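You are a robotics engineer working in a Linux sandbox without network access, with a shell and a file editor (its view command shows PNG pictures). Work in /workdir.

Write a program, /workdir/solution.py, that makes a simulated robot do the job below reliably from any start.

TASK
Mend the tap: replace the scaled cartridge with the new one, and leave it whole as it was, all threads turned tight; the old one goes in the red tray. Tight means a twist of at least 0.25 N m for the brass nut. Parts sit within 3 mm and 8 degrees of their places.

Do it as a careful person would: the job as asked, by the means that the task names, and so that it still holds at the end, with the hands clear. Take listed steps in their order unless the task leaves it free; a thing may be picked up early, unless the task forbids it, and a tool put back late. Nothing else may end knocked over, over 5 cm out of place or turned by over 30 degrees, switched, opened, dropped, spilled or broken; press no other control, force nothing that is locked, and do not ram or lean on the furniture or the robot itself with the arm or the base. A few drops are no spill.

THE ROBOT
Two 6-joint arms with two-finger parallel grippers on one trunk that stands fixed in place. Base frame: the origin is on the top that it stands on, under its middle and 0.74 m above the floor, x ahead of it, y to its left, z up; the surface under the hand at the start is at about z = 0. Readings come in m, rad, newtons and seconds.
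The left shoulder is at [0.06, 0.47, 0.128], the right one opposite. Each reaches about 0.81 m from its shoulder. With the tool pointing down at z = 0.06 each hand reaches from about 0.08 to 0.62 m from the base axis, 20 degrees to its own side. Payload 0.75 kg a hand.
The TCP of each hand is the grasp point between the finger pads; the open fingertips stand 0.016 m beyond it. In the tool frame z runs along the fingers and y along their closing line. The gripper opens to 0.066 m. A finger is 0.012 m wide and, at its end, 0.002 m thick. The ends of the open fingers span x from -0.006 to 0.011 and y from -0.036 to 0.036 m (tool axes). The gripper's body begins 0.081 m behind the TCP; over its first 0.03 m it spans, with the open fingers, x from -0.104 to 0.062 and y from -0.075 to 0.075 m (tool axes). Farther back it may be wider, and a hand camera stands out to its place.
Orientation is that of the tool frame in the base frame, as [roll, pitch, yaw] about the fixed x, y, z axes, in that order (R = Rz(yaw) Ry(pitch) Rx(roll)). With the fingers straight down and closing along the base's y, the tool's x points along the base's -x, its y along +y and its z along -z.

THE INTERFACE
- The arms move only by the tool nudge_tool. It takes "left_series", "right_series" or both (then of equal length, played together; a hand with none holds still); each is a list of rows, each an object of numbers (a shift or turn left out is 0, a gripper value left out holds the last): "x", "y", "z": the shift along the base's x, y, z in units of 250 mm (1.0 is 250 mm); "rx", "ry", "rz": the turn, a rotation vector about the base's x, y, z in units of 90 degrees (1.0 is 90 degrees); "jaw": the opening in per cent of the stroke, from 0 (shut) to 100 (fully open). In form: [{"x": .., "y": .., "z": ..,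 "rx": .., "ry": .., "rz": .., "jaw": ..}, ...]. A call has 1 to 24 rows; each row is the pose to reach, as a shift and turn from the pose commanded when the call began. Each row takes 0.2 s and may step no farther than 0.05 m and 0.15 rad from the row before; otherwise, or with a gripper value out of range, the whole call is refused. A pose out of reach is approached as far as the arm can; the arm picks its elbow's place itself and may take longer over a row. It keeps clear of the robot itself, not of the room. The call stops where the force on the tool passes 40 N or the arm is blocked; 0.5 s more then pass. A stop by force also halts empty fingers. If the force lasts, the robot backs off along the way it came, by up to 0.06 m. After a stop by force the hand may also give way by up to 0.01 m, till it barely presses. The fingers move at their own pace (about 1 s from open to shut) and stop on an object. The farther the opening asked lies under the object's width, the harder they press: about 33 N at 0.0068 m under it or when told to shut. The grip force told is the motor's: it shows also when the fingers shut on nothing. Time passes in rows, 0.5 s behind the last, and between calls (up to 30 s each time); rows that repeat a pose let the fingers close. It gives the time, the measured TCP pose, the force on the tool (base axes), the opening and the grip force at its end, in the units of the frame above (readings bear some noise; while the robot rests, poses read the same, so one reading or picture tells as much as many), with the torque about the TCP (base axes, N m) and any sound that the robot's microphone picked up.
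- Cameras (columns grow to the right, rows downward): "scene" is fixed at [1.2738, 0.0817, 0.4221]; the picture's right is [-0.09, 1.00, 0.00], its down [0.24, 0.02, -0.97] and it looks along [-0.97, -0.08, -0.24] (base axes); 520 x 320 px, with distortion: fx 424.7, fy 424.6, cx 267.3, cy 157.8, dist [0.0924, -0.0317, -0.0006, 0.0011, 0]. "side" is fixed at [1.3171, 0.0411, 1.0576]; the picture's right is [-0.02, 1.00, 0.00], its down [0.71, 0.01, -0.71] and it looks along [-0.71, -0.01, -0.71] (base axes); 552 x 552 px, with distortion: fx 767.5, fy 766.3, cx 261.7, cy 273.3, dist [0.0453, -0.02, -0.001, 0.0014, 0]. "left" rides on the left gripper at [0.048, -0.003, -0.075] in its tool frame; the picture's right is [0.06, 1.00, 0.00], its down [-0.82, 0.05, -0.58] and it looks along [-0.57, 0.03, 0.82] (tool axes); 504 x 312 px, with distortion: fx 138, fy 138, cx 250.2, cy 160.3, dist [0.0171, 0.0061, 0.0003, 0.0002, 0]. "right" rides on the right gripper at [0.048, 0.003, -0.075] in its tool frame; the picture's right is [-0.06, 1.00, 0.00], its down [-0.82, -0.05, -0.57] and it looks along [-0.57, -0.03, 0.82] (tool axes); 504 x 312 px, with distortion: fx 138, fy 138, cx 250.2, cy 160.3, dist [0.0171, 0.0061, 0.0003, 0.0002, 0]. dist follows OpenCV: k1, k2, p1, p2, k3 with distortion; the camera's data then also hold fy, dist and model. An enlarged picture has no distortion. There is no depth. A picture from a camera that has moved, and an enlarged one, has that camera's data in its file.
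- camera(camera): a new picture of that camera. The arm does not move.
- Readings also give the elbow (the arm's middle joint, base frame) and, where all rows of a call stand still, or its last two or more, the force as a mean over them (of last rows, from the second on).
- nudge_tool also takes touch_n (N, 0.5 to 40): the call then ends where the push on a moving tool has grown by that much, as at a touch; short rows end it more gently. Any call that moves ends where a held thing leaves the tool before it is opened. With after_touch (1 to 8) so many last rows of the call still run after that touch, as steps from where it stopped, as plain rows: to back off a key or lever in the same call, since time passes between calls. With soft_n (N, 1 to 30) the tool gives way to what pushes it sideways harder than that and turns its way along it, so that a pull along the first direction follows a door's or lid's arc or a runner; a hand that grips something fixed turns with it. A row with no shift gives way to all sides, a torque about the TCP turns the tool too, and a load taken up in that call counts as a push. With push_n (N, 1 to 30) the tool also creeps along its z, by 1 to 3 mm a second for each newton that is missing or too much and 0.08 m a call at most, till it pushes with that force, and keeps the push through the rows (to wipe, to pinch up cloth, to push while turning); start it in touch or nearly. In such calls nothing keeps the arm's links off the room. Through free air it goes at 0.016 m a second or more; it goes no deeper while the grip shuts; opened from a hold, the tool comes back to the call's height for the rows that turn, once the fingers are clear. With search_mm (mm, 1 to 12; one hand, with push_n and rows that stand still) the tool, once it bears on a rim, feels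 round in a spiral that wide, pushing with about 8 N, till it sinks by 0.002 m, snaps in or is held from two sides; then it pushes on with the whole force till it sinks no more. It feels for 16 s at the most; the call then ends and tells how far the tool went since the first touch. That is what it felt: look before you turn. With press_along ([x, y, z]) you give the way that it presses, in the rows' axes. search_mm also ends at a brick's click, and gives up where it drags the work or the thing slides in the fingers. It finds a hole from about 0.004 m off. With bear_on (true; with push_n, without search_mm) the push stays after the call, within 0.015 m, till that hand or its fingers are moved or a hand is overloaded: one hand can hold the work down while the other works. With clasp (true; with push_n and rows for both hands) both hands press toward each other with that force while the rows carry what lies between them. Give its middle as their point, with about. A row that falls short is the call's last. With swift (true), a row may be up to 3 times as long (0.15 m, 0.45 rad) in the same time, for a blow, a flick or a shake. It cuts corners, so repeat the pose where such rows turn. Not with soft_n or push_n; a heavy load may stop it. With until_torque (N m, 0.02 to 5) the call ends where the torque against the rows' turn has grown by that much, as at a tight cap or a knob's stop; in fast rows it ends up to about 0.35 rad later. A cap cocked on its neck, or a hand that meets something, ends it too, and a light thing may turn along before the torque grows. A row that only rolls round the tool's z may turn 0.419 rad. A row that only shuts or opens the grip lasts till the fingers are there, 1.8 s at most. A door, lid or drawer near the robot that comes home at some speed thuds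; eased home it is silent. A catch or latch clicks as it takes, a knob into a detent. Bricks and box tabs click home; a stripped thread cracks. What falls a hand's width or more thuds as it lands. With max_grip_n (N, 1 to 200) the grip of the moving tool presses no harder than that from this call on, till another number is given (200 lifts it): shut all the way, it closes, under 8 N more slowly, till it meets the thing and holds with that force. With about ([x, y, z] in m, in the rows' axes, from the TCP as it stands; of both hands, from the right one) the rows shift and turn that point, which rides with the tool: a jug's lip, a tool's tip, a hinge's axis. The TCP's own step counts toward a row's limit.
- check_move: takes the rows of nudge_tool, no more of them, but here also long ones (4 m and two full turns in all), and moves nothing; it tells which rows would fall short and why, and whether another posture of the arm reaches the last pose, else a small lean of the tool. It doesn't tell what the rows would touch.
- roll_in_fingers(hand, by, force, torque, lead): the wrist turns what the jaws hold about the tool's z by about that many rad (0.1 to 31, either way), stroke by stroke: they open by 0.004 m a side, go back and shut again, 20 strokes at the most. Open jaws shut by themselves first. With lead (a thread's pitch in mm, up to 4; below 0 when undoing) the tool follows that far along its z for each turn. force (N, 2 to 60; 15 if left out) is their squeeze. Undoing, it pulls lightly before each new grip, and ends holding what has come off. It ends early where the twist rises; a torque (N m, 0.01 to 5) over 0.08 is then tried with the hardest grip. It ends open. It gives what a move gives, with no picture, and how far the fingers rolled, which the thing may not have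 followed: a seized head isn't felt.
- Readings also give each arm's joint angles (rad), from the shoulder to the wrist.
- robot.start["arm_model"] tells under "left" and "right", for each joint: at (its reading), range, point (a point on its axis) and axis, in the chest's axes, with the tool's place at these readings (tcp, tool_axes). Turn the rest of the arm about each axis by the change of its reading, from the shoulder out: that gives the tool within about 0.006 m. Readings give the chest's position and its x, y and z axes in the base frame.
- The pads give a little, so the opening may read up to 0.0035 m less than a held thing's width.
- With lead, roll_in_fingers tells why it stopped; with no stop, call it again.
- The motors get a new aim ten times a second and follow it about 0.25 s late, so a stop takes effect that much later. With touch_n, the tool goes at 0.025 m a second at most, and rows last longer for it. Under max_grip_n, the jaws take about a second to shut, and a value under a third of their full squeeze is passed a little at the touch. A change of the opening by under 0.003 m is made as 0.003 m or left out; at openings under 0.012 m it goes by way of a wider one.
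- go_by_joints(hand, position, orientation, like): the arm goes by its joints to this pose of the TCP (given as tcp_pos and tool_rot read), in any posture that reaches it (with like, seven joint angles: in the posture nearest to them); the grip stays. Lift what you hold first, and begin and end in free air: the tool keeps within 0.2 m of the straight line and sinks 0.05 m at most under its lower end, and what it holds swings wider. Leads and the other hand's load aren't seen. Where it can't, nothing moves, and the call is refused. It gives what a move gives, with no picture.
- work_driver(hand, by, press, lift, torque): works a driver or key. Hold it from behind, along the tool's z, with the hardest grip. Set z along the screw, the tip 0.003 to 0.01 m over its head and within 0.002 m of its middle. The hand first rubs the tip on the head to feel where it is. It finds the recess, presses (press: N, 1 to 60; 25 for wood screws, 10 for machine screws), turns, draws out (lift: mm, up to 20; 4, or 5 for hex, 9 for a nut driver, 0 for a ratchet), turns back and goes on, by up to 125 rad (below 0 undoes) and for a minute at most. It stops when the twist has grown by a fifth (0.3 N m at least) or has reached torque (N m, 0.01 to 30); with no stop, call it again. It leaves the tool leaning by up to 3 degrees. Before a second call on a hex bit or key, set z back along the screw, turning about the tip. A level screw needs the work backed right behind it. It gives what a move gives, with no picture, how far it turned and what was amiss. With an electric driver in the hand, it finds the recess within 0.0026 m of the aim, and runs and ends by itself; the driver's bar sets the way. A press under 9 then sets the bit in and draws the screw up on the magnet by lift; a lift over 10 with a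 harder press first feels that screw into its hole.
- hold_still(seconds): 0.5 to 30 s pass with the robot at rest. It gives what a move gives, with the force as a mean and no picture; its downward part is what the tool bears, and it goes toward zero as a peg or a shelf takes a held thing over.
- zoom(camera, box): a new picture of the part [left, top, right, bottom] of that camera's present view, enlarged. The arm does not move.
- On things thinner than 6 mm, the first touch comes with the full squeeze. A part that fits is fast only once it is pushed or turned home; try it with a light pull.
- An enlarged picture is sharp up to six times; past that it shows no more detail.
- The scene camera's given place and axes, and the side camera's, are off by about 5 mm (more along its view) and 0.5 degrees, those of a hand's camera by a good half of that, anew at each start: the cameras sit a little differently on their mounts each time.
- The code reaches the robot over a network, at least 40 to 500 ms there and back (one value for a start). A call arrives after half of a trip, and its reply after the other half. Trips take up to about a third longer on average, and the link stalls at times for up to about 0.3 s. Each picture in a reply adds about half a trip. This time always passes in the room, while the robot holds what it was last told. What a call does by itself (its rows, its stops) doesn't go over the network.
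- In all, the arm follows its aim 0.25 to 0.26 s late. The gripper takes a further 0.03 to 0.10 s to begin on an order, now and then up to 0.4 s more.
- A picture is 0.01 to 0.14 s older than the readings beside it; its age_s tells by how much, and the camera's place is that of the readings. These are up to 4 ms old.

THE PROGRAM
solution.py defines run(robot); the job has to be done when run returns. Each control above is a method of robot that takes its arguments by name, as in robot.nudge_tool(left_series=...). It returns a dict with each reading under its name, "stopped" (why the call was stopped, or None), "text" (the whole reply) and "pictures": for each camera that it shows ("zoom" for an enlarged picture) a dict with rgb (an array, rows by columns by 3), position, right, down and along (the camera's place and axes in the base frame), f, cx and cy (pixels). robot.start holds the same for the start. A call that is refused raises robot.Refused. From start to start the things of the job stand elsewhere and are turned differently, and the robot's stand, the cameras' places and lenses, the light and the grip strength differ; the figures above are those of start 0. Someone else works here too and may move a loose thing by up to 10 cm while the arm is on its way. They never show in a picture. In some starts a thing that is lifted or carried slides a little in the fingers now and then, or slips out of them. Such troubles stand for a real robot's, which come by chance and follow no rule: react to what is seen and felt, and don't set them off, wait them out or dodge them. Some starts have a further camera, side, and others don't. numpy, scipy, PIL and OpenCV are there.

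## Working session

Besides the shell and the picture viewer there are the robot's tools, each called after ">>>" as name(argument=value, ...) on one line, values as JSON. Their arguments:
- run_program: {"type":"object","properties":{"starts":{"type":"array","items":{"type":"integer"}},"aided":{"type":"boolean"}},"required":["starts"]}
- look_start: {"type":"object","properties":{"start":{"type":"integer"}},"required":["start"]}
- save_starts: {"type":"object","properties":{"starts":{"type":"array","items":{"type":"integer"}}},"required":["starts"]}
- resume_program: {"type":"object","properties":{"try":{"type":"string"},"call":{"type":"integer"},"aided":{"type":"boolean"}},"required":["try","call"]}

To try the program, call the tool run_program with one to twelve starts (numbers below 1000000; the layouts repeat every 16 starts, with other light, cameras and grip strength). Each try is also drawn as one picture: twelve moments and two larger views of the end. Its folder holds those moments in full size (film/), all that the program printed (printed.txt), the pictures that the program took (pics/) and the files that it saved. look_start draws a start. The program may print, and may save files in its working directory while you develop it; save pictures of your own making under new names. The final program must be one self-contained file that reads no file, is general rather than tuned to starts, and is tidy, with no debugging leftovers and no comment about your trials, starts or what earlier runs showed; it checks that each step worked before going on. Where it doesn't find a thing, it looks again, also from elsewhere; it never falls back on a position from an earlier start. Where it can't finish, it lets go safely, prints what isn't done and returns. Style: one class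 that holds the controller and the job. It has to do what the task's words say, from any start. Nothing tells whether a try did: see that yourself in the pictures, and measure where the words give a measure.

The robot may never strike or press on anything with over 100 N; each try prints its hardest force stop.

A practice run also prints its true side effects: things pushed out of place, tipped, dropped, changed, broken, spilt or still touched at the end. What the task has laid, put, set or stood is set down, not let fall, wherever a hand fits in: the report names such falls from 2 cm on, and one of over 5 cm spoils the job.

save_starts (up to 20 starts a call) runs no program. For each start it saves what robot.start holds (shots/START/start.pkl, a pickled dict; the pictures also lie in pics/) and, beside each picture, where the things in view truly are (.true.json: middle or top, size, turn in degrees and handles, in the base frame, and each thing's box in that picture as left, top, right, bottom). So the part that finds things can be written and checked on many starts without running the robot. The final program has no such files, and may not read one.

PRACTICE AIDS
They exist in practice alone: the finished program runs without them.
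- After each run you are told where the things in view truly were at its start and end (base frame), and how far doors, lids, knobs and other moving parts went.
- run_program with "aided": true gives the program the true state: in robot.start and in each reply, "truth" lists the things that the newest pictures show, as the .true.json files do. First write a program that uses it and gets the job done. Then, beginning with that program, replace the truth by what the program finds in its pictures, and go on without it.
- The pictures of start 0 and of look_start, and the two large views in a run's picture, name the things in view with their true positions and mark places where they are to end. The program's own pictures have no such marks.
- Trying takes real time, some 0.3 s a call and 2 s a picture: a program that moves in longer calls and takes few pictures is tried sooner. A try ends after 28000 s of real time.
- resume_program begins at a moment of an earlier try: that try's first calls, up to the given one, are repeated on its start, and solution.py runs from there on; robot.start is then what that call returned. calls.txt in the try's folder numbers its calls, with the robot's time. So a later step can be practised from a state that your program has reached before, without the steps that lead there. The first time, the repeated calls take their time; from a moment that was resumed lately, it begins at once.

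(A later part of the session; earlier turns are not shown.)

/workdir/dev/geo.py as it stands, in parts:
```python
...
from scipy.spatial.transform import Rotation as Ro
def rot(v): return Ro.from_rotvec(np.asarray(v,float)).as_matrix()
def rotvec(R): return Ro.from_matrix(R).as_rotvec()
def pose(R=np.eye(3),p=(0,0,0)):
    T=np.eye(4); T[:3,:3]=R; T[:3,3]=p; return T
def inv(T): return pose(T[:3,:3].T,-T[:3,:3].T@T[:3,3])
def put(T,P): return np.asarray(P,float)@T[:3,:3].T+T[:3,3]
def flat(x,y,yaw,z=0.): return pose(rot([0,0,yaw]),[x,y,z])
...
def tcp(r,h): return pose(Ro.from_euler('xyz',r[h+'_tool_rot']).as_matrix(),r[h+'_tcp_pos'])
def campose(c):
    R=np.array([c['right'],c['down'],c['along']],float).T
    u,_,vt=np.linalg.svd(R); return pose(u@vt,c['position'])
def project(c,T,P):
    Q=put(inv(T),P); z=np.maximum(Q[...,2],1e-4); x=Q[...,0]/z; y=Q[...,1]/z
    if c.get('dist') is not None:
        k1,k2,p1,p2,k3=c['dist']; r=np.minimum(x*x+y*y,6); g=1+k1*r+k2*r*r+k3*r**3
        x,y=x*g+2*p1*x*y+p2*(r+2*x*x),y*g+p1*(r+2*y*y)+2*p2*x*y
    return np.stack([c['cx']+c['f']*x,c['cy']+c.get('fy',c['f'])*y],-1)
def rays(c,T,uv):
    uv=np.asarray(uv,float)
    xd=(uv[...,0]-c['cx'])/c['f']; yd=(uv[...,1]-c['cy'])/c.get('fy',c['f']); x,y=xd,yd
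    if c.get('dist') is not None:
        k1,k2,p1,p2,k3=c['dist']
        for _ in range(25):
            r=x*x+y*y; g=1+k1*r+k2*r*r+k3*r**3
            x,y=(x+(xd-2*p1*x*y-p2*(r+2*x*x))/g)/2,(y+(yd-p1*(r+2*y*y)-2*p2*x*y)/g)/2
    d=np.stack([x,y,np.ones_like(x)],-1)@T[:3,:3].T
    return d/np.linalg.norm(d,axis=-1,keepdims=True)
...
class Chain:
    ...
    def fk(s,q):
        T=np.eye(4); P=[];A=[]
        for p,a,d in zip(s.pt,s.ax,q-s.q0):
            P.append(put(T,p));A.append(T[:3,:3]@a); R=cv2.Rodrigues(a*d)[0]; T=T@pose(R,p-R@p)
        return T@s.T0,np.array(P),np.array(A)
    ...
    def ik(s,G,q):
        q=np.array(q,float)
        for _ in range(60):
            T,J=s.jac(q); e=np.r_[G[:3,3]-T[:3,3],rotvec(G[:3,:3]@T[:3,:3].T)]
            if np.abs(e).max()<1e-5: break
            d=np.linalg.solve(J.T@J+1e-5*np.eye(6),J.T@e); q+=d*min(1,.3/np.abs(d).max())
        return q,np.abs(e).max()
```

View /workdir/v/a.png

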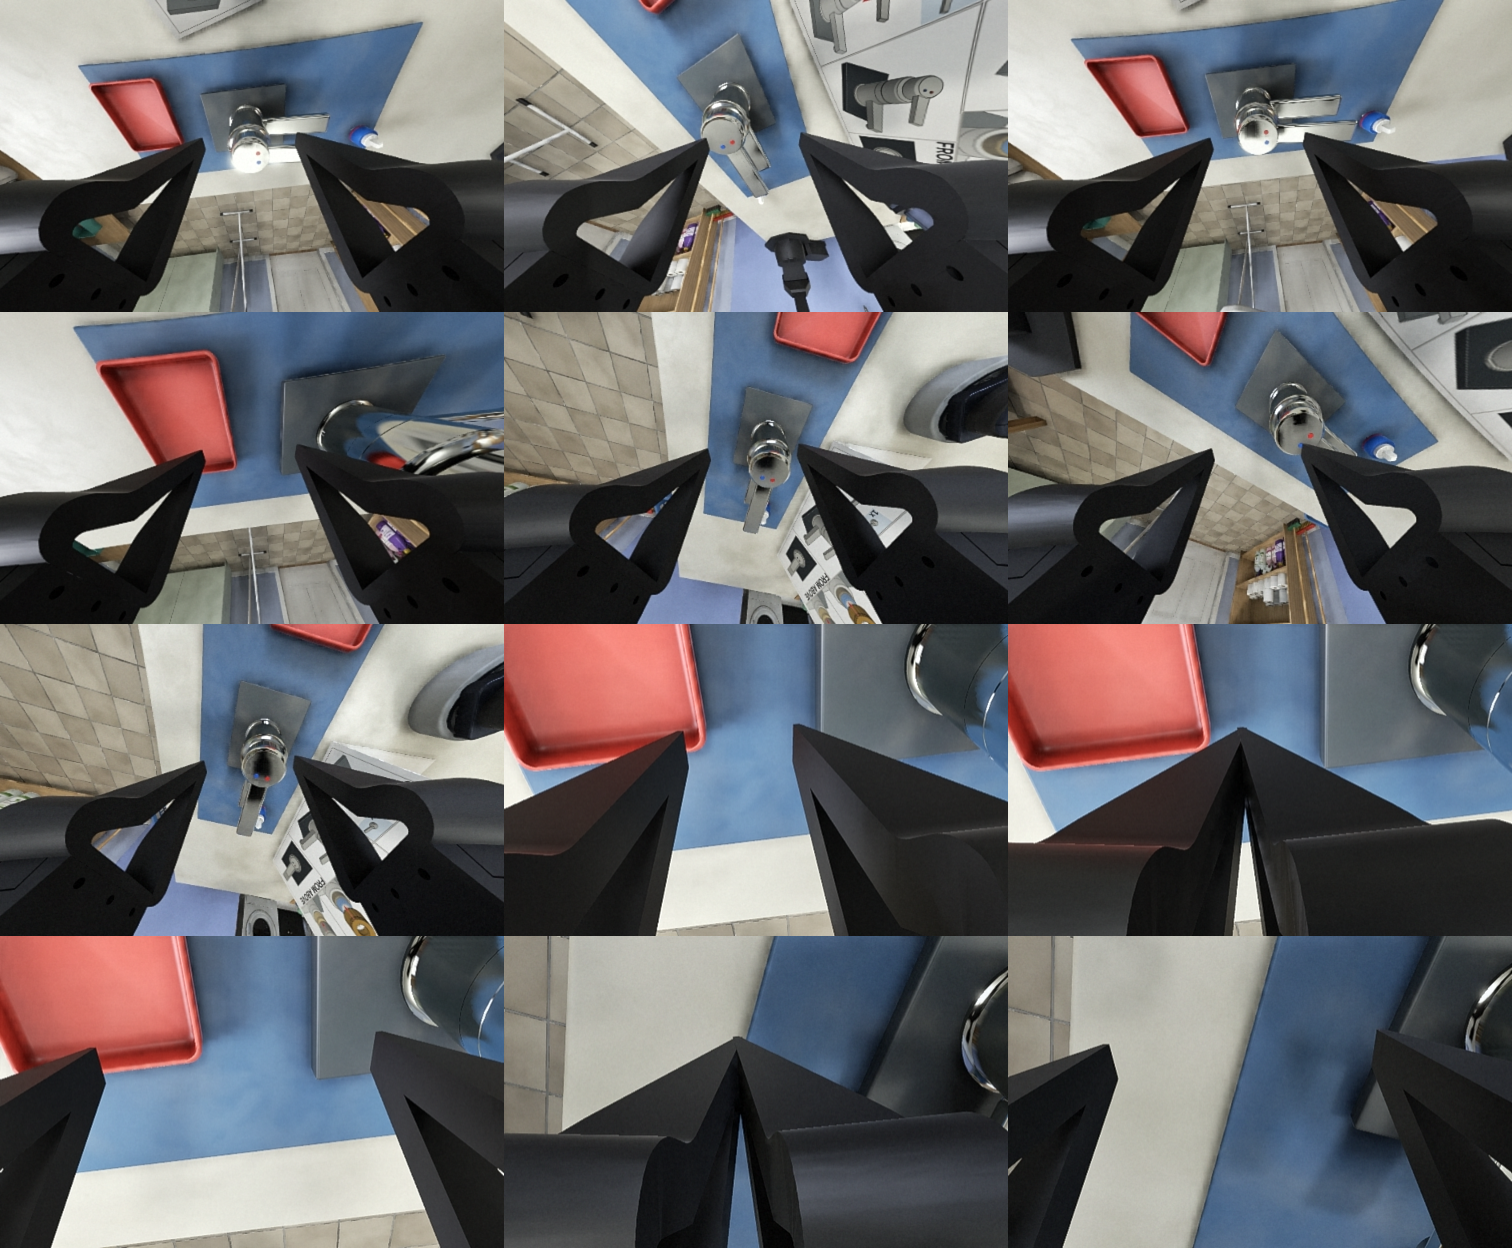

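```bash
cd /workdir; cat > dev/edge.py <<'E'
from geo import *
from scipy.ndimage import map_coordinates, gaussian_filter1d
def unit(v): return v/np.maximum(np.linalg.norm(v,axis=-1,keepdims=True),1e-12)
def box_edges(T,sx,sy,z0,z1,r,eye,step,skip=.006):
    "rows: P(3) t(3) o(3) r"
    e=put(inv(T),eye); out=[]
    for n,half,L in (((1,0,0),sx/2,sy),((-1,0,0),sx/2,sy),((0,1,0),sy/2,sx),((0,-1,0),sy/2,sx)):
        n=np.array(n,float); t=np.cross([0,0,1],n); z=z0+r if e@n>half else z1-r
        for s in np.linspace(-L/2+skip,L/2-skip,max(3,int(L/step))):
            out.append(np.r_[put(T,n*(half-r)+t*s+[0,0,z]),T[:3,:3]@t,T[:3,:3]@n,r])
    return np.array(out)
def limb(E,eye):
    m=unit(np.cross(E[:,3:6],E[:,:3]-eye)); m*=np.sign((m*E[:,6:9]).sum(1))[:,None]
    return E[:,:3]+m*E[:,9:10],m
def profiles(c,T,E,reach,ds=.5):
    P,m=limb(E,T[:3,3]); u=project(c,T,P); tt=unit(project(c,T,P+1e-4*E[:,3:6])-u)
    n=np.stack([tt[:,1],-tt[:,0]],1); n*=np.sign((n*(project(c,T,P+1e-4*m)-u)).sum(1))[:,None]
    s=np.arange(-reach-4,reach+4.01,ds); xy=u[:,None]+s[None,:,None]*n[:,None]
    im=c['rgb'].astype(np.float32); h,w=im.shape[:2]
    pr=sum(cv2.remap(im,(xy[...,0]+k*tt[:,:1]).astype(np.float32),(xy[...,1]+k*tt[:,1:]).astype(np.float32),cv2.INTER_LINEAR,borderMode=cv2.BORDER_REPLICATE) for k in(-1,0,1))/3
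    ok=(xy[...,0]>1)&(xy[...,0]<w-2)&(xy[...,1]>1)&(xy[...,1]<h-2)&(put(inv(T),P)[:,2:]>.01)
    return u,n,s,xy,pr,ok
def finger_mask(c,X,width):
    "X camera in tool"
    m=np.zeros(c['rgb'].shape[:2],np.uint8)
    for sg in(-1,1):
        w=width/2
        pts=np.array([[.008,w-.002,.019],[.008,w+.005,.019],[.018,w+.03,-.03],[.024,w+.045,-.055],[.024,w+.07,-.06],[-.06,w+.07,-.1],[-.06,w-.002,-.1],[-.008,w-.002,.019]])*[1,sg,1]
        cc=dict(c,dist=None)
        u=project(cc,X,pts); cv2.fillConvexPoly(m,cv2.convexHull(np.clip(u,-3000,3000).astype(np.int32)),1)
    return m
def match(c,T,E,kind,reach,mask=None):
    u,n,s,xy,pr,ok=profiles(c,T,E,reach)
    if mask is not None:
        ok&=cv2.remap(mask,xy[...,0].astype(np.float32),xy[...,1].astype(np.float32),cv2.INTER_NEAREST)==0
    lg=np.log(pr+12); g=gaussian_filter1d(lg,1.2,axis=1)
    k=5; a=np.roll(g,k,1); b=np.roll(g,-k,1)   # inside, outside
    blue=lambda v:v[...,2]-v[...,0]; red=lambda v:v[...,0]-v[...,1]; lum=lambda v:v.mean(-1)
    if kind=='mat': sc=np.minimum(blue(a)-blue(b)-.2,lum(b)-lum(a)); sc=np.where((red(b)<.3)&(blue(a)>.25),sc,0)
    if kind=='plate': sc=blue(b)-blue(a)-.12; sc=np.where((red(a)<.15)&(lum(a)<lum(b)+.3)&(blue(b)>.3),sc,0)
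    if kind=='tray': sc=red(a)-red(b)-.3; sc=np.where(red(a)>.3,sc,0)
    ok=ok&np.roll(ok,k,1)&np.roll(ok,-k,1)&(np.abs(s)<=reach)
    sc=np.where(ok,sc,0)*(1-.5*(s/reach)**2).clip(0)
    j=sc.argmax(1); i=np.arange(len(j)); good=sc[i,j]>.05
    j=j.clip(8,len(s)-9); W=pr[i[:,None],j[:,None]+np.arange(-8,9)]
    if kind=='mat': d=W[:,-3:].mean(1)-W[:,:3].mean(1); f=(W*d[:,None]).sum(-1)
    if kind=='plate': f=W[...,2]-W[...,0]
    if kind=='tray': f=W[...,1]+W[...,2]-2*W[...,0]
    gr=gaussian_filter1d(f,1.3,axis=1,order=1,mode='nearest'); q=gr[:,1:-1].argmax(1)+1
    y0,y1,y2=gr[i,q-1],gr[i,q],gr[i,q+1]; fr=(.5*(y0-y2)/np.minimum(y0-2*y1+y2,-1e-9)).clip(-1,1)
    off=s[j]+(q-8+fr)*.5
    return good,u+off[:,None]*n,n
def hidden(P,eye,Tt):
    "behind tap column/spout"
    a=put(inv(Tt),P); e=put(inv(Tt),eye); h=np.zeros(len(P),bool)
    for z in np.arange(.025,.16,.008):
        q=a+(e-a)*((z-a[:,2])/(e[2]-a[:,2]))[:,None]
        h|=np.hypot(q[:,0],q[:,1])<.034
        if .04<z<.095 or z>.13: h|=(q[:,0]>0)&(q[:,0]<.13)&(np.abs(q[:,1])<.02)
    return h
DIM=dict(mat=[.015,-.005,.5,.22,0,.008,.001],plate=[0,0,.14,.11,.008,.02,.001],tray=[-.175,.025,.095,.115,.008,.028,.002])
def edges(Tt,eye,kind,dim=DIM):
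    x,y,sx,sy,z0,z1,r=dim[kind]
    return box_edges(Tt@flat(x,y,0),sx,sy,z0,z1,r,eye,.008 if kind=='mat' else .004,.012 if kind=='tray' else .005)
def nudged(T,x): return pose(rot(x[3:])@T[:3,:3],T[:3,3]+x[:3])
def fit_cam(c,T0,Tt,mask=None,kinds=('mat','plate','tray'),reaches=(25,14,7,4,3,3),dim=DIM):
    x=np.zeros(6); pw=1/np.array([.02]*3+[.1]*3)
    for reach in reaches:
        T=nudged(T0,x); obs=[]
        for k in kinds:
            E=edges(Tt,T[:3,3],k,dim); idx=np.flatnonzero(~hidden(E[:,:3],T[:3,3],Tt)); E=E[idx]
            g,u,n=match(c,T,E,k,reach,mask); obs.append((k,idx[g],E[g],u[g],n[g]))
        E,u,n=(np.vstack([o[i] for o in obs]) for i in(2,3,4))
        def res(x):
            T=nudged(T0,x); return ((project(c,T,limb(E,T[:3,3])[0])-u)*n).sum(1)
        for it in range(4):
            r=res(x); J=np.stack([(res(x+1e-5*d)-r)/1e-5 for d in np.eye(6)],1)
            sg=max(.35,reach/(4+3*it)-.3); w=1/(1+(r/sg/1.5)**2)/sg**2
            H=J.T@(J*w[:,None])+np.diag(pw**2); x=x-np.linalg.solve(H,J.T@(w*r)+pw**2*x)
    return nudged(T0,x),obs,res(x),np.linalg.inv(H)
def draw(c,T,obs,S=2):
    im=cv2.resize(c['rgb'],None,fx=S,fy=S,interpolation=cv2.INTER_CUBIC)
    for k,_,E,u,n in obs:
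        p=project(c,T,limb(E,T[:3,3])[0]); r=((p-u)*n).sum(1)
        for a,b,d,m in zip(p,u,r,n):
            f=lambda v:tuple(np.round(((v+.5)*S-.5)*8).astype(int))
            cv2.line(im,f(a),f(a-m*np.clip(d*10,-15,15)),(0,255,0) if abs(d)<1 else (255,0,255),1,cv2.LINE_AA,3)
    return im
E
cat > dev/t1.py <<'E'
import pickle,sys,time
from edge import *
np.set_printoptions(precision=1,suppress=True,linewidth=170)
ims=[]
for run,Tt in (('005_start0',flat(.453,-.092,np.radians(135))),('005_start5',flat(.262,-.099,np.radians(45)))):
    L=pickle.load(open(f'/workdir/runs/{run}/log.pkl','rb'))
    for i,l in enumerate(L[:24]):
        c=l['pic']; T0=campose(c); F=tcp(l['r'],'right'); X=inv(F)@T0
        m=finger_mask(c,X,l['r']['right_gripper_width'])
        T,obs,r,C=fit_cam(c,T0,Tt,m); Ft=T@inv(X)
        print(i,l['tag'].ljust(30),'dp',(Ft[:3,3]-F[:3,3])*1e3,'dr',np.degrees(rotvec(Ft[:3,:3]@F[:3,:3].T)),[len(o[1]) for o in obs],'%.2f'%np.median(abs(r)),np.sqrt(np.diag(C))*[1e3,1e3,1e3,57,57,57])
        if i in(3,19):
            im=draw(c,T,obs); e=cv2.resize(m,None,fx=2,fy=2); im[cv2.Canny(e*255,50,100)>0]=(255,255,0); ims.append(im[:420,100:900])
cv2.imwrite('/workdir/v/a.png',np.vstack([np.hstack(ims[:2]),np.hstack(ims[2:])])[:,:,::-1])
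E
cd dev; time python3 t1.py
```

```text
0 start                          dp [-10.9  -2.3  -5.5] dr [ 1.3  2.4 -0.8] [105, 68, 102] 0.17 [0.9 1.1 0.7 0.1 0.1 0. ]
1                                dp [-6.8 -5.6 -1.4] dr [ 2.5  2.5 -0.5] [89, 78, 53] 0.20 [1.  1.1 0.5 0.2 0.1 0. ]
2 (-0.06, 0, 0.23, 0, 0)         dp [-6.4 -4.9 -0.7] dr [ 2.5  2.6 -1. ] [89, 76, 66] 0.24 [0.7 0.7 0.3 0.1 0.1 0. ]
3 (-0.03, 0, 0.2, 0, 0)          dp [-4.8 -4.  -0.2] dr [ 2.2  2.8 -1. ] [87, 73, 76] 0.16 [0.5 0.5 0.2 0.1 0.1 0. ]
4 (-0.03, 0, 0.2, 0.6, 0)        dp [-7.1 -6.8 -3.2] dr [ 2.6  1.9 -0.9] [69, 79, 62] 0.17 [0.4 0.6 0.3 0.1 0.1 0. ]
5 (-0.03, 0, 0.2, 1.2, 0)        dp [ -3.5 -11.6  -3.3] dr [ 3.9  2.6 -0.6] [53, 83, 6] 0.22 [0.6 0.9 0.4 0.2 0.1 0.1]
6 (-0.03, 0, 0.2, 0.6, 0)        dp [-7.  -6.8 -4.1] dr [ 2.5  1.9 -1. ] [67, 77, 62] 0.18 [0.3 0.6 0.3 0.1 0.1 0. ]
7 (-0.03, 0, 0.2, 0, 0)          dp [-4.7 -4.  -0.4] dr [ 2.2  2.9 -0.9] [86, 72, 77] 0.15 [0.5 0.5 0.1 0.1 0.1 0. ]
8 (-0.03, 0, 0.2, -0.6, 0)       dp [-5.7 -6.  -2.4] dr [ 2.8  2.4 -0.9] [66, 63, 30] 0.19 [0.6 0.6 0.4 0.1 0.1 0. ]
9 (-0.03, 0, 0.2, -1.2, 0)       dp [-3.7 -3.9 -1.6] dr [ 2.4  2.7 -0.9] [65, 53, 100] 0.26 [0.6 0.5 0.3 0.1 0.1 0. ]
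10 (-0.03, 0, 0.2, 0, 0)          dp [-5.1 -4.3  0.3] dr [ 2.3  2.7 -0.8] [87, 73, 76] 0.14 [0.6 0.6 0.2 0.1 0.1 0. ]
11 (-0.03, -0.05, 0.2, 0, 0)      dp [-4.  -5.1 -0.7] dr [ 2.8  2.6 -0.8] [98, 83, 79] 0.16 [0.4 0.5 0.2 0.1 0.1 0. ]
12 (-0.03, 0, 0.2, 0, 0)          dp [-4.4 -3.9 -0.1] dr [ 2.2  2.9 -1. ] [88, 73, 78] 0.13 [0.4 0.4 0.1 0.1 0.1 0. ]
13 (-0.03, 0.05, 0.21, 0, 0)      dp [-6.1 -2.7 -1.1] dr [ 1.5  2.8 -0.6] [84, 56, 85] 0.19 [0.6 0.6 0.2 0.1 0.1 0. ]
14 (-0.03, 0, 0.2, 0, 0)          dp [-4.7 -3.8  0.2] dr [ 2.1  2.9 -1. ] [86, 66, 74] 0.15 [0.4 0.4 0.1 0.1 0.1 0. ]
15 (0, 0, 0.21, 0, 0.3)           dp [-5.6 -5.1 -1.1] dr [ 2.7  2.7 -1.5] [34, 50, 78] 0.20 [0.4 0.5 0.2 0.1 0.1 0.1]
16 (-0.03, 0, 0.2, 0, 0)          dp [-5.2 -4.4 -0.5] dr [ 2.3  2.8 -0.8] [88, 74, 81] 0.17 [0.6 0.6 0.2 0.1 0.1 0. ]
17 (-0.03, 0, 0.21, 0, -0.05)     dp [-4.3 -4.7 -0.1] dr [ 2.1  2.8 -0.5] [87, 73, 75] 0.14 [0.5 0.5 0.2 0.1 0.1 0. ]
18 (-0.03, 0, 0.2, 0, 0)          dp [-4.6 -3.9  0.1] dr [ 2.2  2.8 -1. ] [85, 72, 73] 0.14 [0.4 0.4 0.1 0.1 0.1 0. ]
19 (-0.01, 0, 0.185, 0, 0)        dp [-3.2 -4.3 -0.8] dr [ 2.   3.1 -0.7] [77, 71, 102] 0.18 [0.5 0.5 0.1 0.1 0.1 0. ]
20 (-0.01, -0.1, 0.185, 0, 0)     dp [-2.4 -5.8 -1. ] dr [ 2.9  2.6 -0.5] [78, 84, 89] 0.24 [0.4 0.4 0.2 0.1 0.1 0. ]
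21 (-0.01, -0.11, 0.13, 0, 0)     dp [-4.  -2.2 -1.8] dr [ 2.   2.2 -1.6] [46, 76, 79] 0.25 [0.3 0.3 0.1 0.1 0.1 0. ]
22 (-0.01, -0.11, 0.1, 0, 0)      dp [-4.3 -2.2 -1.9] dr [ 2.   2.  -1.8] [34, 74, 79] 0.31 [0.2 0.2 0.1 0.1 0.1 0. ]
23 (-0.01, -0.11, 0.13, 0, 0)     dp [-4.2 -2.4 -2.1] dr [ 2.2  2.1 -1.4] [47, 76, 86] 0.22 [0.3 0.3 0.1 0.1 0.1 0. ]
0 start                          dp [-10.3  -5.1  -6.8] dr [-3.7  0.3 -1.3] [63, 51, 0] 0.08 [1.9 1.6 1.6 0.3 0.3 0.1]
1                                dp [ 5.5 -9.8 -0.3] dr [-4.3 -1.9 -0.5] [156, 92, 102] 0.25 [0.8 0.8 0.3 0.1 0.1 0. ]
2 (-0.06, 0, 0.23, 0, 0)         dp [  6.3 -10.6  -0.9] dr [-4.1 -1.8  0.1] [93, 89, 65] 0.26 [0.6 0.7 0.3 0.1 0.1 0. ]
3 (-0.03, 0, 0.2, 0, 0)          dp [ 8.  -6.6  0.1] dr [-4.6 -1.7  0.7] [76, 79, 41] 0.34 [0.6 0.6 0.2 0.1 0.1 0. ]
4 (-0.03, 0, 0.2, 0.6, 0)        dp [  6.8 -10.5   0.7] dr [-4.4 -2.1  0.5] [79, 80, 94] 0.13 [0.5 0.5 0.2 0.1 0.1 0. ]
5 (-0.03, 0, 0.2, 1.2, 0)        dp [ 8.6 -9.8  0.2] dr [-4.7 -2.3  0.4] [98, 79, 63] 0.14 [0.5 0.5 0.1 0.1 0.1 0. ]
6 (-0.03, 0, 0.2, 0.6, 0)        dp [  6.7 -10.    0.6] dr [-4.4 -2.2  0.4] [80, 81, 96] 0.14 [0.5 0.5 0.2 0.1 0.1 0. ]
7 (-0.03, 0, 0.2, 0, 0)          dp [ 8.8 -6.7  0.1] dr [-4.5 -1.6  0.6] [78, 79, 39] 0.31 [0.6 0.6 0.2 0.1 0.1 0. ]
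8 (-0.03, 0, 0.2, -0.6, 0)       dp [ 5.1 -6.8  0.6] dr [-4.5 -1.9  0.3] [86, 78, 19] 0.24 [0.5 0.7 0.2 0.1 0.1 0. ]
9 (-0.03, 0, 0.2, -1.2, 0)       dp [ 5.1 -4.6  0.7] dr [-4.4 -2.   0.3] [95, 80, 39] 0.20 [0.5 0.4 0.2 0.1 0.1 0. ]
10 (-0.03, 0, 0.2, 0, 0)          dp [ 8.1 -7.6 -0.6] dr [-4.5 -1.5  0.6] [82, 83, 43] 0.30 [0.6 0.6 0.2 0.1 0.1 0. ]
11 (-0.03, -0.05, 0.2, 0, 0)      dp [ 10.1 -11.   -4.1] dr [-3.4 -0.3  0.2] [89, 85, 39] 0.28 [0.5 0.8 0.5 0.2 0.1 0. ]
12 (-0.03, 0, 0.2, 0, 0)          dp [ 8.9 -6.9 -0.3] dr [-4.5 -1.5  0.6] [80, 82, 37] 0.33 [0.6 0.6 0.2 0.1 0.1 0. ]
13 (-0.03, 0.05, 0.21, 0, 0)      dp [ 5.9 -7.6 -1. ] dr [-4.4 -2.9  0.4] [90, 87, 43] 0.32 [0.8 0.5 0.3 0.1 0.1 0. ]
14 (-0.03, 0, 0.2, 0, 0)          dp [ 8.4 -7.1 -0.1] dr [-4.5 -1.6  0.6] [79, 83, 39] 0.30 [0.6 0.6 0.2 0.1 0.1 0. ]
15 (0, 0, 0.21, 0, 0.3)           dp [ 3.1 -7.1 -2.5] dr [-4.7 -1.9  0.8] [75, 61, 0] 0.17 [0.5 0.7 0.3 0.1 0.1 0.1]
16 (-0.03, 0, 0.2, 0, 0)          dp [ 8.  -7.7 -0.7] dr [-4.4 -1.6  0.5] [82, 84, 39] 0.33 [0.6 0.6 0.3 0.1 0.1 0. ]
17 (-0.03, 0, 0.21, 0, -0.05)     dp [ 7.7 -6.4  0.1] dr [-4.6 -1.8  0.4] [81, 79, 47] 0.30 [0.6 0.6 0.2 0.1 0.1 0. ]
18 (-0.03, 0, 0.2, 0, 0)          dp [ 8.7 -5.5 -0.1] dr [-4.7 -1.7  0.7] [76, 78, 39] 0.31 [0.6 0.5 0.2 0.1 0.1 0. ]
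19 (-0.01, 0, 0.185, 0, 0)        dp [ 9.4 -4.1  0.1] dr [-4.9 -1.6  0.7] [75, 78, 30] 0.27 [0.6 0.6 0.2 0.1 0.1 0.1]
20 (-0.01, -0.1, 0.185, 0, 0)     dp [  5.  -13.   -5.3] dr [-3.1 -0.1  0.4] [83, 77, 15] 0.18 [0.4 0.6 0.5 0.1 0.1 0. ]
21 (-0.01, -0.11, 0.13, 0, 0)     dp [  3.9 -11.   -4.4] dr [-3.4 -0.   1. ] [77, 69, 0] 0.16 [0.3 0.5 0.5 0.1 0.1 0. ]
22 (-0.01, -0.11, 0.1, 0, 0)      dp [ 1.  -9.  -2.7] dr [-4.2 -1.2  1.3] [68, 61, 0] 0.11 [0.2 0.3 0.3 0.1 0.1 0. ]
23 (-0.01, -0.11, 0.13, 0, 0)     dp [ 1.2 -9.4 -3. ] dr [-4.1 -1.1  1.1] [74, 63, 0] 0.12 [0.3 0.3 0.4 0.1 0.1 0. ]
real	0m4.524s
user	0m4.544s
sys	0m0.100s
```

View /workdir/v/a.png

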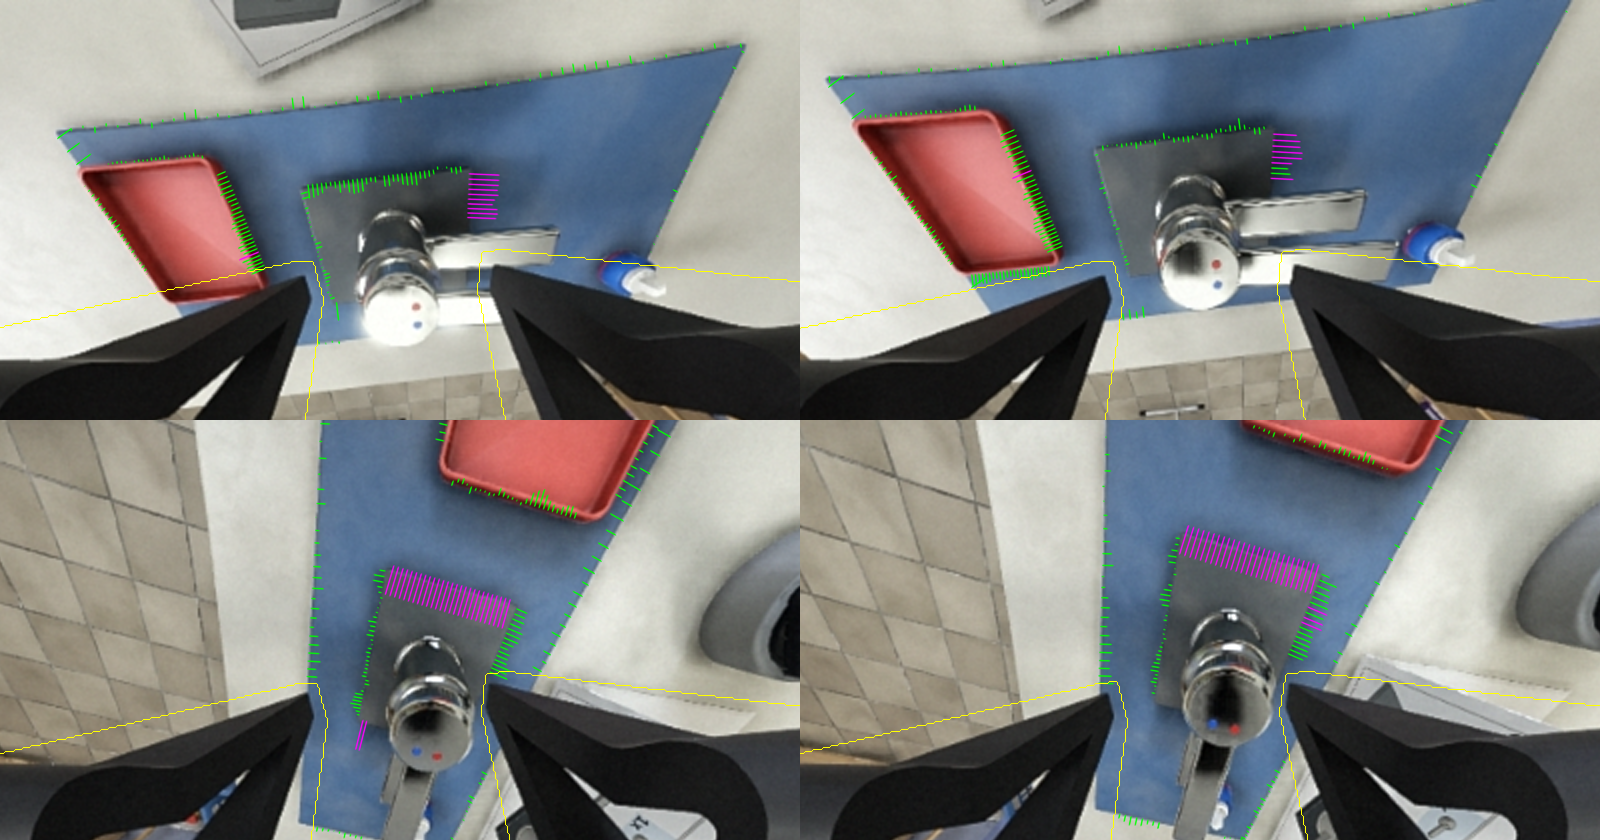

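```bash
cd /workdir/dev; cat > t2.py <<'E'
import pickle,sys,time,copy
from edge import *
from scipy.optimize import least_squares
from scipy.sparse import lil_matrix
np.set_printoptions(precision=2,suppress=True,linewidth=170)
dim=copy.deepcopy(DIM)
keys=[('mat',0),('mat',1),('plate',2),('plate',3),('plate',5),('tray',0),('tray',1),('tray',2),('tray',3),('tray',5)]
D=[]
for run,Tt in (('005_start0',flat(.453,-.092,np.radians(135))),('005_start5',flat(.262,-.099,np.radians(45)))):
    L=pickle.load(open(f'/workdir/runs/{run}/log.pkl','rb'))
    for l in L[1:24]: D.append((l,Tt))
ex=np.zeros(6)
for outer in range(3):
    O=[]
    for l,Tt in D:
        c=l['pic']; T0=campose(c); F=tcp(l['r'],'right'); X=inv(F)@T0
        T,obs,r,C=fit_cam(c,T0,Tt,finger_mask(c,X,l['r']['right_gripper_width']),dim=dim); O.append((c,T,Tt,obs))
    def res(o,x,g):
        c,T0,Tt,obs=o; T=nudged(T0,x); d=copy.deepcopy(dim); out=[]
        for (k,i),v in zip(keys,g): d[k][i]+=v
        e=g[len(keys):]
        for j,(k,idx,E,u,n) in enumerate(obs):
            x0,y0,sx,sy,z0,z1,r=dim[k]; x1,y1,sx1,sy1,z01,z11,_=d[k]
            P=put(inv(Tt),E[:,:3]); top=P[:,2]>(z0+z1)/2
            P[:,0]=x1+(P[:,0]-x0)*sx1/sx; P[:,1]=y1+(P[:,1]-y0)*sy1/sy; P[:,2]+=top*(z11-z1)
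            E2=E.copy(); E2[:,:3]=put(Tt,P)
            if k=='tray': E2[:,:3]-=(~top)[:,None]*E[:,6:9]*e[5]*1e-3
            out.append(((project(c,T,limb(E2,T[:3,3])[0])+e[3:5]-u)*n).sum(1)+e[j])
        return np.concatenate(out)
    g=np.r_[np.zeros(len(keys)),ex]; xs=[np.zeros(6) for o in O]; G=len(g)
    for it in range(6):
        H=np.zeros((G+6*len(O),)*2); b=np.zeros(len(H)); rr=[]
        for m,o in enumerate(O):
            r=res(o,xs[m],g); J=np.stack([(res(o,xs[m],g+1e-5*d)-r)/1e-5 for d in np.eye(G)]+[(res(o,xs[m]+1e-5*d,g)-r)/1e-5 for d in np.eye(6)],1)
            w=1/(1+(r/.5)**2); ix=np.r_[np.arange(G),G+6*m+np.arange(6)]; H[np.ix_(ix,ix)]+=J.T@(J*w[:,None]); b[ix]+=J.T@(w*r); rr.append(r)
        d=-np.linalg.solve(H+1e-6*np.eye(len(H)),b); g+=d[:G]; xs=[x+d[G+6*m:G+6*m+6] for m,x in enumerate(xs)]
    for (k,i),v in zip(keys,g): dim[k][i]+=v
    ex=g[len(keys):]
    print({k:np.array(v)*1e3 for k,v in dim.items()},ex,np.median(abs(np.concatenate(rr))))
E
python3 t2.py
```

```text
{'mat': array([ 14.82,  -4.81, 500.  , 220.  ,   0.  ,   8.  ,   1.  ]), 'plate': array([  0.  ,   0.  , 139.19, 109.1 ,   8.  ,  25.  ,   1.  ]), 'tray': array([-176.24,   24.96,   94.14,  116.51,    8.  ,   29.13,    2.  ])} [-0.05  0.11 -0.18 -0.52  0.16  0.7 ] 0.12115370038600487
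{'mat': array([ 14.73,  -4.79, 500.  , 220.  ,   0.  ,   8.  ,   1.  ]), 'plate': array([  0.  ,   0.  , 139.39, 109.28,   8.  ,  24.99,   1.  ]), 'tray': array([-176.38,   24.99,   94.11,  116.44,    8.  ,   29.08,    2.  ])} [-0.04  0.08 -0.16 -0.49  0.21  0.63] 0.11970219292378703
{'mat': array([ 14.74,  -4.79, 500.  , 220.  ,   0.  ,   8.  ,   1.  ]), 'plate': array([  0.  ,   0.  , 139.4 , 109.31,   8.  ,  25.  ,   1.  ]), 'tray': array([-176.37,   24.99,   94.13,  116.46,    8.  ,   29.07,    2.  ])} [-0.04  0.07 -0.16 -0.49  0.2   0.63] 0.11935732169103305
```

```bash
cd /workdir/dev; sed -i 's/^DIM=.*/DIM=dict(mat=[.015,-.005,.5,.22,0,.008,.001],plate=[0,0,.14,.11,.008,.0245,.0015],tray=[-.1755,.025,.095,.1155,.008,.0285,.0015])/' edge.py; sed -i "s/return np.stack(\[c\['cx'\]+c\['f'\]\*x,c\['cy'\]+/return np.stack([c['cx']-.5+c['f']*x,c['cy']-OY+/; s/xd=(uv\[...,0\]-c\['cx'\])/xd=(uv[...,0]+.5-c['cx'])/; s/yd=(uv\[...,1\]-c\['cy'\])/yd=(uv[...,1]+OY-c['cy'])/; s/^def rot(v)/OY=.5\ndef rot(v)/" geo.py; cat > t3.py <<'E'
import pickle,sys,time
from edge import *
from scipy.optimize import least_squares
np.set_printoptions(precision=1,suppress=True,linewidth=170)
for run,Tt,st in (('005_start0',flat(.453,-.092,np.radians(135)),0),('005_start5',flat(.262,-.099,np.radians(45)),5)):
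    L=pickle.load(open(f'/workdir/runs/{run}/log.pkl','rb')); S=pickle.load(open(f'/workdir/shots/{st}/start.pkl','rb')); ch=Chain(S,'right')
    D=[]
    for i,l in enumerate(L[1:24]):
        c=l['pic']; T0=campose(c); F=tcp(l['r'],'right'); X=inv(F)@T0
        T,obs,r,C=fit_cam(c,T0,Tt,finger_mask(c,X,l['r']['right_gripper_width']))
        qr=np.array(l['r']['right_joint angles'])[ch.k]; q,e=ch.ik(T0@inv(X0) if i else F,qr)
        if i==0: X0=X
        D.append((q,T0,T,C,l['tag'],X,np.median(abs(r)),qr))
    def res(x,show=False):
        out=[]
        for q,T0,T,C,tag,X,m,qr in D:
            A=ch.fk(q+x[:6])[0]@X0@pose(rot(x[9:12]),x[6:9]); A[:2,3]+=x[12:14]
            e=np.r_[T[:3,3]-A[:3,3],rotvec(T[:3,:3]@A[:3,:3].T)]
            out.append(np.linalg.solve(np.linalg.cholesky(C+np.diag([2e-4]*3+[1e-3]*3)**2),e))
            if show:
                Y=inv(X0); qt,_=ch.ik(T@inv(X0@pose(rot(x[9:12]),x[6:9])),q)
                print(tag.ljust(28),((T@Y)[:3,3]-(A@Y)[:3,3])*1e3,np.degrees(e[3:]),'dq',np.degrees(qt-q),'X',(X[:3,3]-X0[:3,3])*1e3,'%.2f'%m)
        return np.r_[np.concatenate(out),x[:6]/.1,x[6:9]/.003,x[9:12]/.006,x[12:]/.0005]
    x=least_squares(res,np.zeros(14),x_scale=.001).x; res(x,True); print(np.degrees(x[:6]),x[6:9]*1e3,np.degrees(x[9:12]))
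E
python3 t3.py
```

```text
                             [-0.8 -1.7 -0.4] [ 0.2 -0.2 -0.1] dq [-1.9 -1.4  1.8  3.9 -0.  -0.1] X [0. 0. 0.] 0.17
(-0.06, 0, 0.23, 0, 0)       [-1.2 -1.  -0.1] [ 0.2 -0.3 -0.1] dq [-1.8 -1.4  1.8  3.8 -0.1  0.1] X [ 0.1 -0.3 -0.1] 0.22
(-0.03, 0, 0.2, 0, 0)        [-0.  -0.2  0.1] [ 0.  -0.1  0. ] dq [-1.8 -0.7  0.7  3.9  0.7  0. ] X [ 0.1 -0.2 -0.2] 0.19
(-0.03, 0, 0.2, 0.6, 0)      [-1.3 -1.  -0.2] [ 0.3 -0.3 -0.1] dq [-1.8 -1.7  2.4  3.9 -0.4  0. ] X [-0.2 -0.8 -0.1] 0.13
(-0.03, 0, 0.2, 1.2, 0)      [ 0.5 -0.4 -0.4] [0.1 0.1 0. ] dq [-1.9 -0.7  0.7  4.1  0.6 -0.1] X [ 0.1 -1.1 -0.2] 0.09
(-0.03, 0, 0.2, 0.6, 0)      [-1.5 -0.9 -1.2] [ 0.2 -0.4  0. ] dq [-1.7 -1.9  2.9  3.8 -0.8  0. ] X [-0.1 -0.2 -0.4] 0.17
(-0.03, 0, 0.2, 0, 0)        [-0.2 -0.1  0.2] [ 0.  -0.1  0. ] dq [-1.8 -0.8  0.8  3.9  0.6  0. ] X [ 0.  -0.  -0.4] 0.15
(-0.03, 0, 0.2, -0.6, 0)     [-0.3 -1.  -0.6] [ 0.3 -0.1 -0. ] dq [-1.9 -1.3  1.8  4.  -0.1 -0.1] X [ 0.6  0.3 -0.3] 0.10
(-0.03, 0, 0.2, -1.2, 0)     [0.3 0.8 0.1] [-0.1  0.1 -0. ] dq [-1.7 -0.1 -0.4  3.9  1.3  0.1] X [ 1.   0.2 -0.2] 0.16
(-0.03, 0, 0.2, 0, 0)        [-0.6 -0.2  0.1] [ 0.1 -0.2  0. ] dq [-1.7 -1.1  1.3  3.8  0.3 -0. ] X [ 0.  -0.2 -0.3] 0.15
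(-0.03, -0.05, 0.2, 0, 0)    [ 0.3  0.4 -0.2] [-0.  0.  0.] dq [-1.8 -0.4  0.1  3.9  1.   0. ] X [-0.1 -0.  -0.4] 0.15
(-0.03, 0, 0.2, 0, 0)        [-0.1 -0.   0.2] [ 0.  -0.1  0. ] dq [-1.8 -0.8  0.7  3.9  0.7  0. ] X [0.5 0.  0.1] 0.13
(-0.03, 0.05, 0.21, 0, 0)    [-1.5 -0.1 -0.1] [ 0.  -0.3  0. ] dq [-1.6 -1.5  2.2  3.7 -0.2  0.1] X [ 0.2  0.  -0.2] 0.18
(-0.03, 0, 0.2, 0, 0)        [-0.3 -0.2  0.4] [ 0.1 -0.1  0. ] dq [-1.8 -0.9  0.9  3.9  0.6 -0. ] X [ 0. -0.  0.] 0.14
(0, 0, 0.21, 0, 0.3)         [-1.2 -0.7  0.2] [ 0.1 -0.   0. ] dq [-1.8 -1.   1.1  4.1  0.5 -0. ] X [-0.1 -0.1  0.4] 0.11
(-0.03, 0, 0.2, 0, 0)        [-0.6 -0.2  0.1] [ 0.1 -0.1 -0. ] dq [-1.7 -1.   1.1  3.9  0.4  0.1] X [-0.2 -0.2 -0.3] 0.17
(-0.03, 0, 0.21, 0, -0.05)   [-0.3 -0.1  0. ] [-0.  -0.1  0. ] dq [-1.7 -1.   1.2  3.8  0.4  0. ] X [ 0.1 -0.4  0. ] 0.15
(-0.03, 0, 0.2, 0, 0)        [-0.2 -0.1  0.3] [ 0.  -0.1  0. ] dq [-1.8 -0.8  0.8  3.8  0.6  0. ] X [ 0.3 -0.1 -0. ] 0.13
(-0.01, 0, 0.185, 0, 0)      [ 0.1 -0.3 -0.1] [0.  0.1 0. ] dq [-1.8 -0.7  0.8  4.   0.7 -0. ] X [ 0.1  0.1 -0.1] 0.16
(-0.01, -0.1, 0.185, 0, 0)   [ 0.8 -0.  -0.3] [0.1 0.1 0. ] dq [-1.9 -0.1 -0.5  4.1  1.3 -0. ] X [-0.1  0.  -0.2] 0.12
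(-0.01, -0.11, 0.13, 0, 0)   [ 0.6  0.2 -0.3] [0.  0.2 0.1] dq [-1.8 -0.1 -0.4  4.   1.2 -0.1] X [ 0.3 -0.2 -0.3] 0.16
(-0.01, -0.11, 0.1, 0, 0)    [ 0.5  0.1 -0.2] [0.1 0.2 0.1] dq [-1.8 -0.2 -0.3  4.   1.2 -0.1] X [ 0.5 -0.  -0.1] 0.20
(-0.01, -0.11, 0.13, 0, 0)   [ 0.6  0.1 -0.4] [0.1 0.1 0.1] dq [-1.9 -0.2 -0.2  4.1  1.1 -0.1] X [ 0.4  0.  -0.2] 0.14
[-1.5 -0.4  0.   3.9  1.   0.3] [ 0.3 -3.8  2.2] [-0.  -0.1 -0.1]
                             [-2.1 -2.9 -1.3] [ 0.1 -0.3 -0. ] dq [ 0.4  0.6  0.2 -3.9  1.8  0.2] X [0. 0. 0.] 0.13
(-0.06, 0, 0.23, 0, 0)       [-1.3 -1.7 -0.2] [ 0.  -0.1 -0. ] dq [ 0.3  1.  -0.6 -3.9  2.3  0.2] X [-0.4 -0.5 -0.2] 0.13
(-0.03, 0, 0.2, 0, 0)        [1.2 0.8 0.2] [-0.1  0.1  0.1] dq [ 0.1  1.8 -1.7 -3.7  2.9 -0.1] X [-0.2 -0.2 -0.1] 0.18
(-0.03, 0, 0.2, 0.6, 0)      [-0.2 -1.3  0.8] [-0.  -0.   0.1] dq [ 0.2  1.2 -1.1 -3.8  2.6 -0.1] X [ 0.2  0.  -0.2] 0.12
(-0.03, 0, 0.2, 1.2, 0)      [ 0.6 -1.4  0.5] [0.1 0.1 0.1] dq [ 0.   1.3 -1.1 -3.7  2.6 -0.2] X [ 0.6  0.7 -0.1] 0.11
(-0.03, 0, 0.2, 0.6, 0)      [-0.2 -1.1  0.5] [ 0.  -0.   0.1] dq [ 0.2  1.2 -1.  -3.8  2.6 -0.1] X [ 0.4 -0.  -0.3] 0.12
(-0.03, 0, 0.2, 0, 0)        [1.7 0.7 0. ] [-0.1  0.2  0.1] dq [ 0.   1.8 -1.8 -3.6  2.8 -0.3] X [-0.2  0.  -0. ] 0.18
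(-0.03, 0, 0.2, -0.6, 0)     [-1.5 -0.   0.8] [-0.2 -0.1 -0.1] dq [ 0.5  1.4 -1.3 -4.   2.9  0.4] X [-0.5 -0.1 -0.4] 0.09
(-0.03, 0, 0.2, -1.2, 0)     [-1.9  0.5  0.3] [-0.2 -0.2  0. ] dq [ 0.6  1.4 -1.2 -4.   2.7  0.5] X [-1.1  0.2 -0.6] 0.11
(-0.03, 0, 0.2, 0, 0)        [ 1.2  0.3 -0.1] [-0.   0.2  0. ] dq [ 0.1  1.7 -1.5 -3.7  2.7 -0.2] X [-0.2 -0.1 -0.7] 0.15
(-0.03, -0.05, 0.2, 0, 0)    [ 3.1  0.7 -1.8] [ 0.4  0.5 -0.1] dq [-0.3  2.  -1.6 -3.1  2.3 -0.4] X [ 0.2 -0.3 -0.3] 0.15
(-0.03, 0, 0.2, 0, 0)        [ 1.8  0.6 -0.2] [-0.   0.2  0.1] dq [-0.   1.8 -1.7 -3.6  2.8 -0.3] X [ 0.  -0.2 -0.4] 0.17
(-0.03, 0.05, 0.21, 0, 0)    [-0.3 -1.2 -0. ] [-0.1 -0.1  0. ] dq [ 0.2  1.2 -0.9 -3.9  2.5  0.1] X [-0.1 -0.1 -0.2] 0.15
(-0.03, 0, 0.2, 0, 0)        [ 1.3  0.6 -0. ] [-0.1  0.2  0.1] dq [ 0.1  1.8 -1.7 -3.7  2.8 -0.2] X [-0.2 -0.  -0.1] 0.16
(0, 0, 0.21, 0, 0.3)         [-1.4 -0.1 -0. ] [-0.1  0.   0.1] dq [ 0.4  1.4 -1.1 -3.7  2.6  0.1] X [-0.4 -0.3  0.1] 0.10
(-0.03, 0, 0.2, 0, 0)        [ 0.8  0.2 -0.3] [-0.   0.1  0. ] dq [ 0.1  1.6 -1.4 -3.7  2.6 -0.1] X [-0.4 -0.  -0.6] 0.17
(-0.03, 0, 0.21, 0, -0.05)   [ 0.9  0.7 -0.1] [-0.1  0.1  0.1] dq [ 0.2  1.8 -1.7 -3.8  2.8 -0.1] X [ 0.   0.4 -0.5] 0.18
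(-0.03, 0, 0.2, 0, 0)        [ 2.   1.8 -0.2] [-0.2  0.2  0.1] dq [ 0.1  2.1 -2.1 -3.7  3.  -0.2] X [ 0.1 -0.1 -0.5] 0.18
(-0.01, 0, 0.185, 0, 0)      [3.2 2.8 0.1] [-0.3  0.3  0.1] dq [-0.   2.5 -2.8 -3.6  3.4 -0.4] X [-0.1  0.1 -0.3] 0.16
(-0.01, -0.1, 0.185, 0, 0)   [-0.3 -3.8 -3.6] [ 1.5  0.4 -0.2] dq [-0.5  0.5  0.8 -2.5  0.7 -0.5] X [ 0.1 -0.1 -0.3] 0.26
(-0.01, -0.11, 0.13, 0, 0)   [-0.5 -1.  -1.4] [0.7 0.2 0. ] dq [ 0.1  1.1 -0.6 -3.1  1.9 -0.2] X [-0.1 -0.1 -0.5] 0.18
(-0.01, -0.11, 0.1, 0, 0)    [-0.7  0.2 -0.1] [ 0.3  0.  -0. ] dq [ 0.4  1.3 -1.1 -3.5  2.4  0.1] X [-0.1 -0.1 -0.3] 0.18
(-0.01, -0.11, 0.13, 0, 0)   [-0.8  0.2 -0.3] [0.3 0.1 0. ] dq [ 0.4  1.3 -1.1 -3.5  2.4  0.1] X [-0.1 -0.1 -0.4] 0.20
[ 0.5  0.8 -0.3 -3.7  2.4  0.3] [ 0.3  0.8 -3.5] [0.4 0.1 0.1]
```

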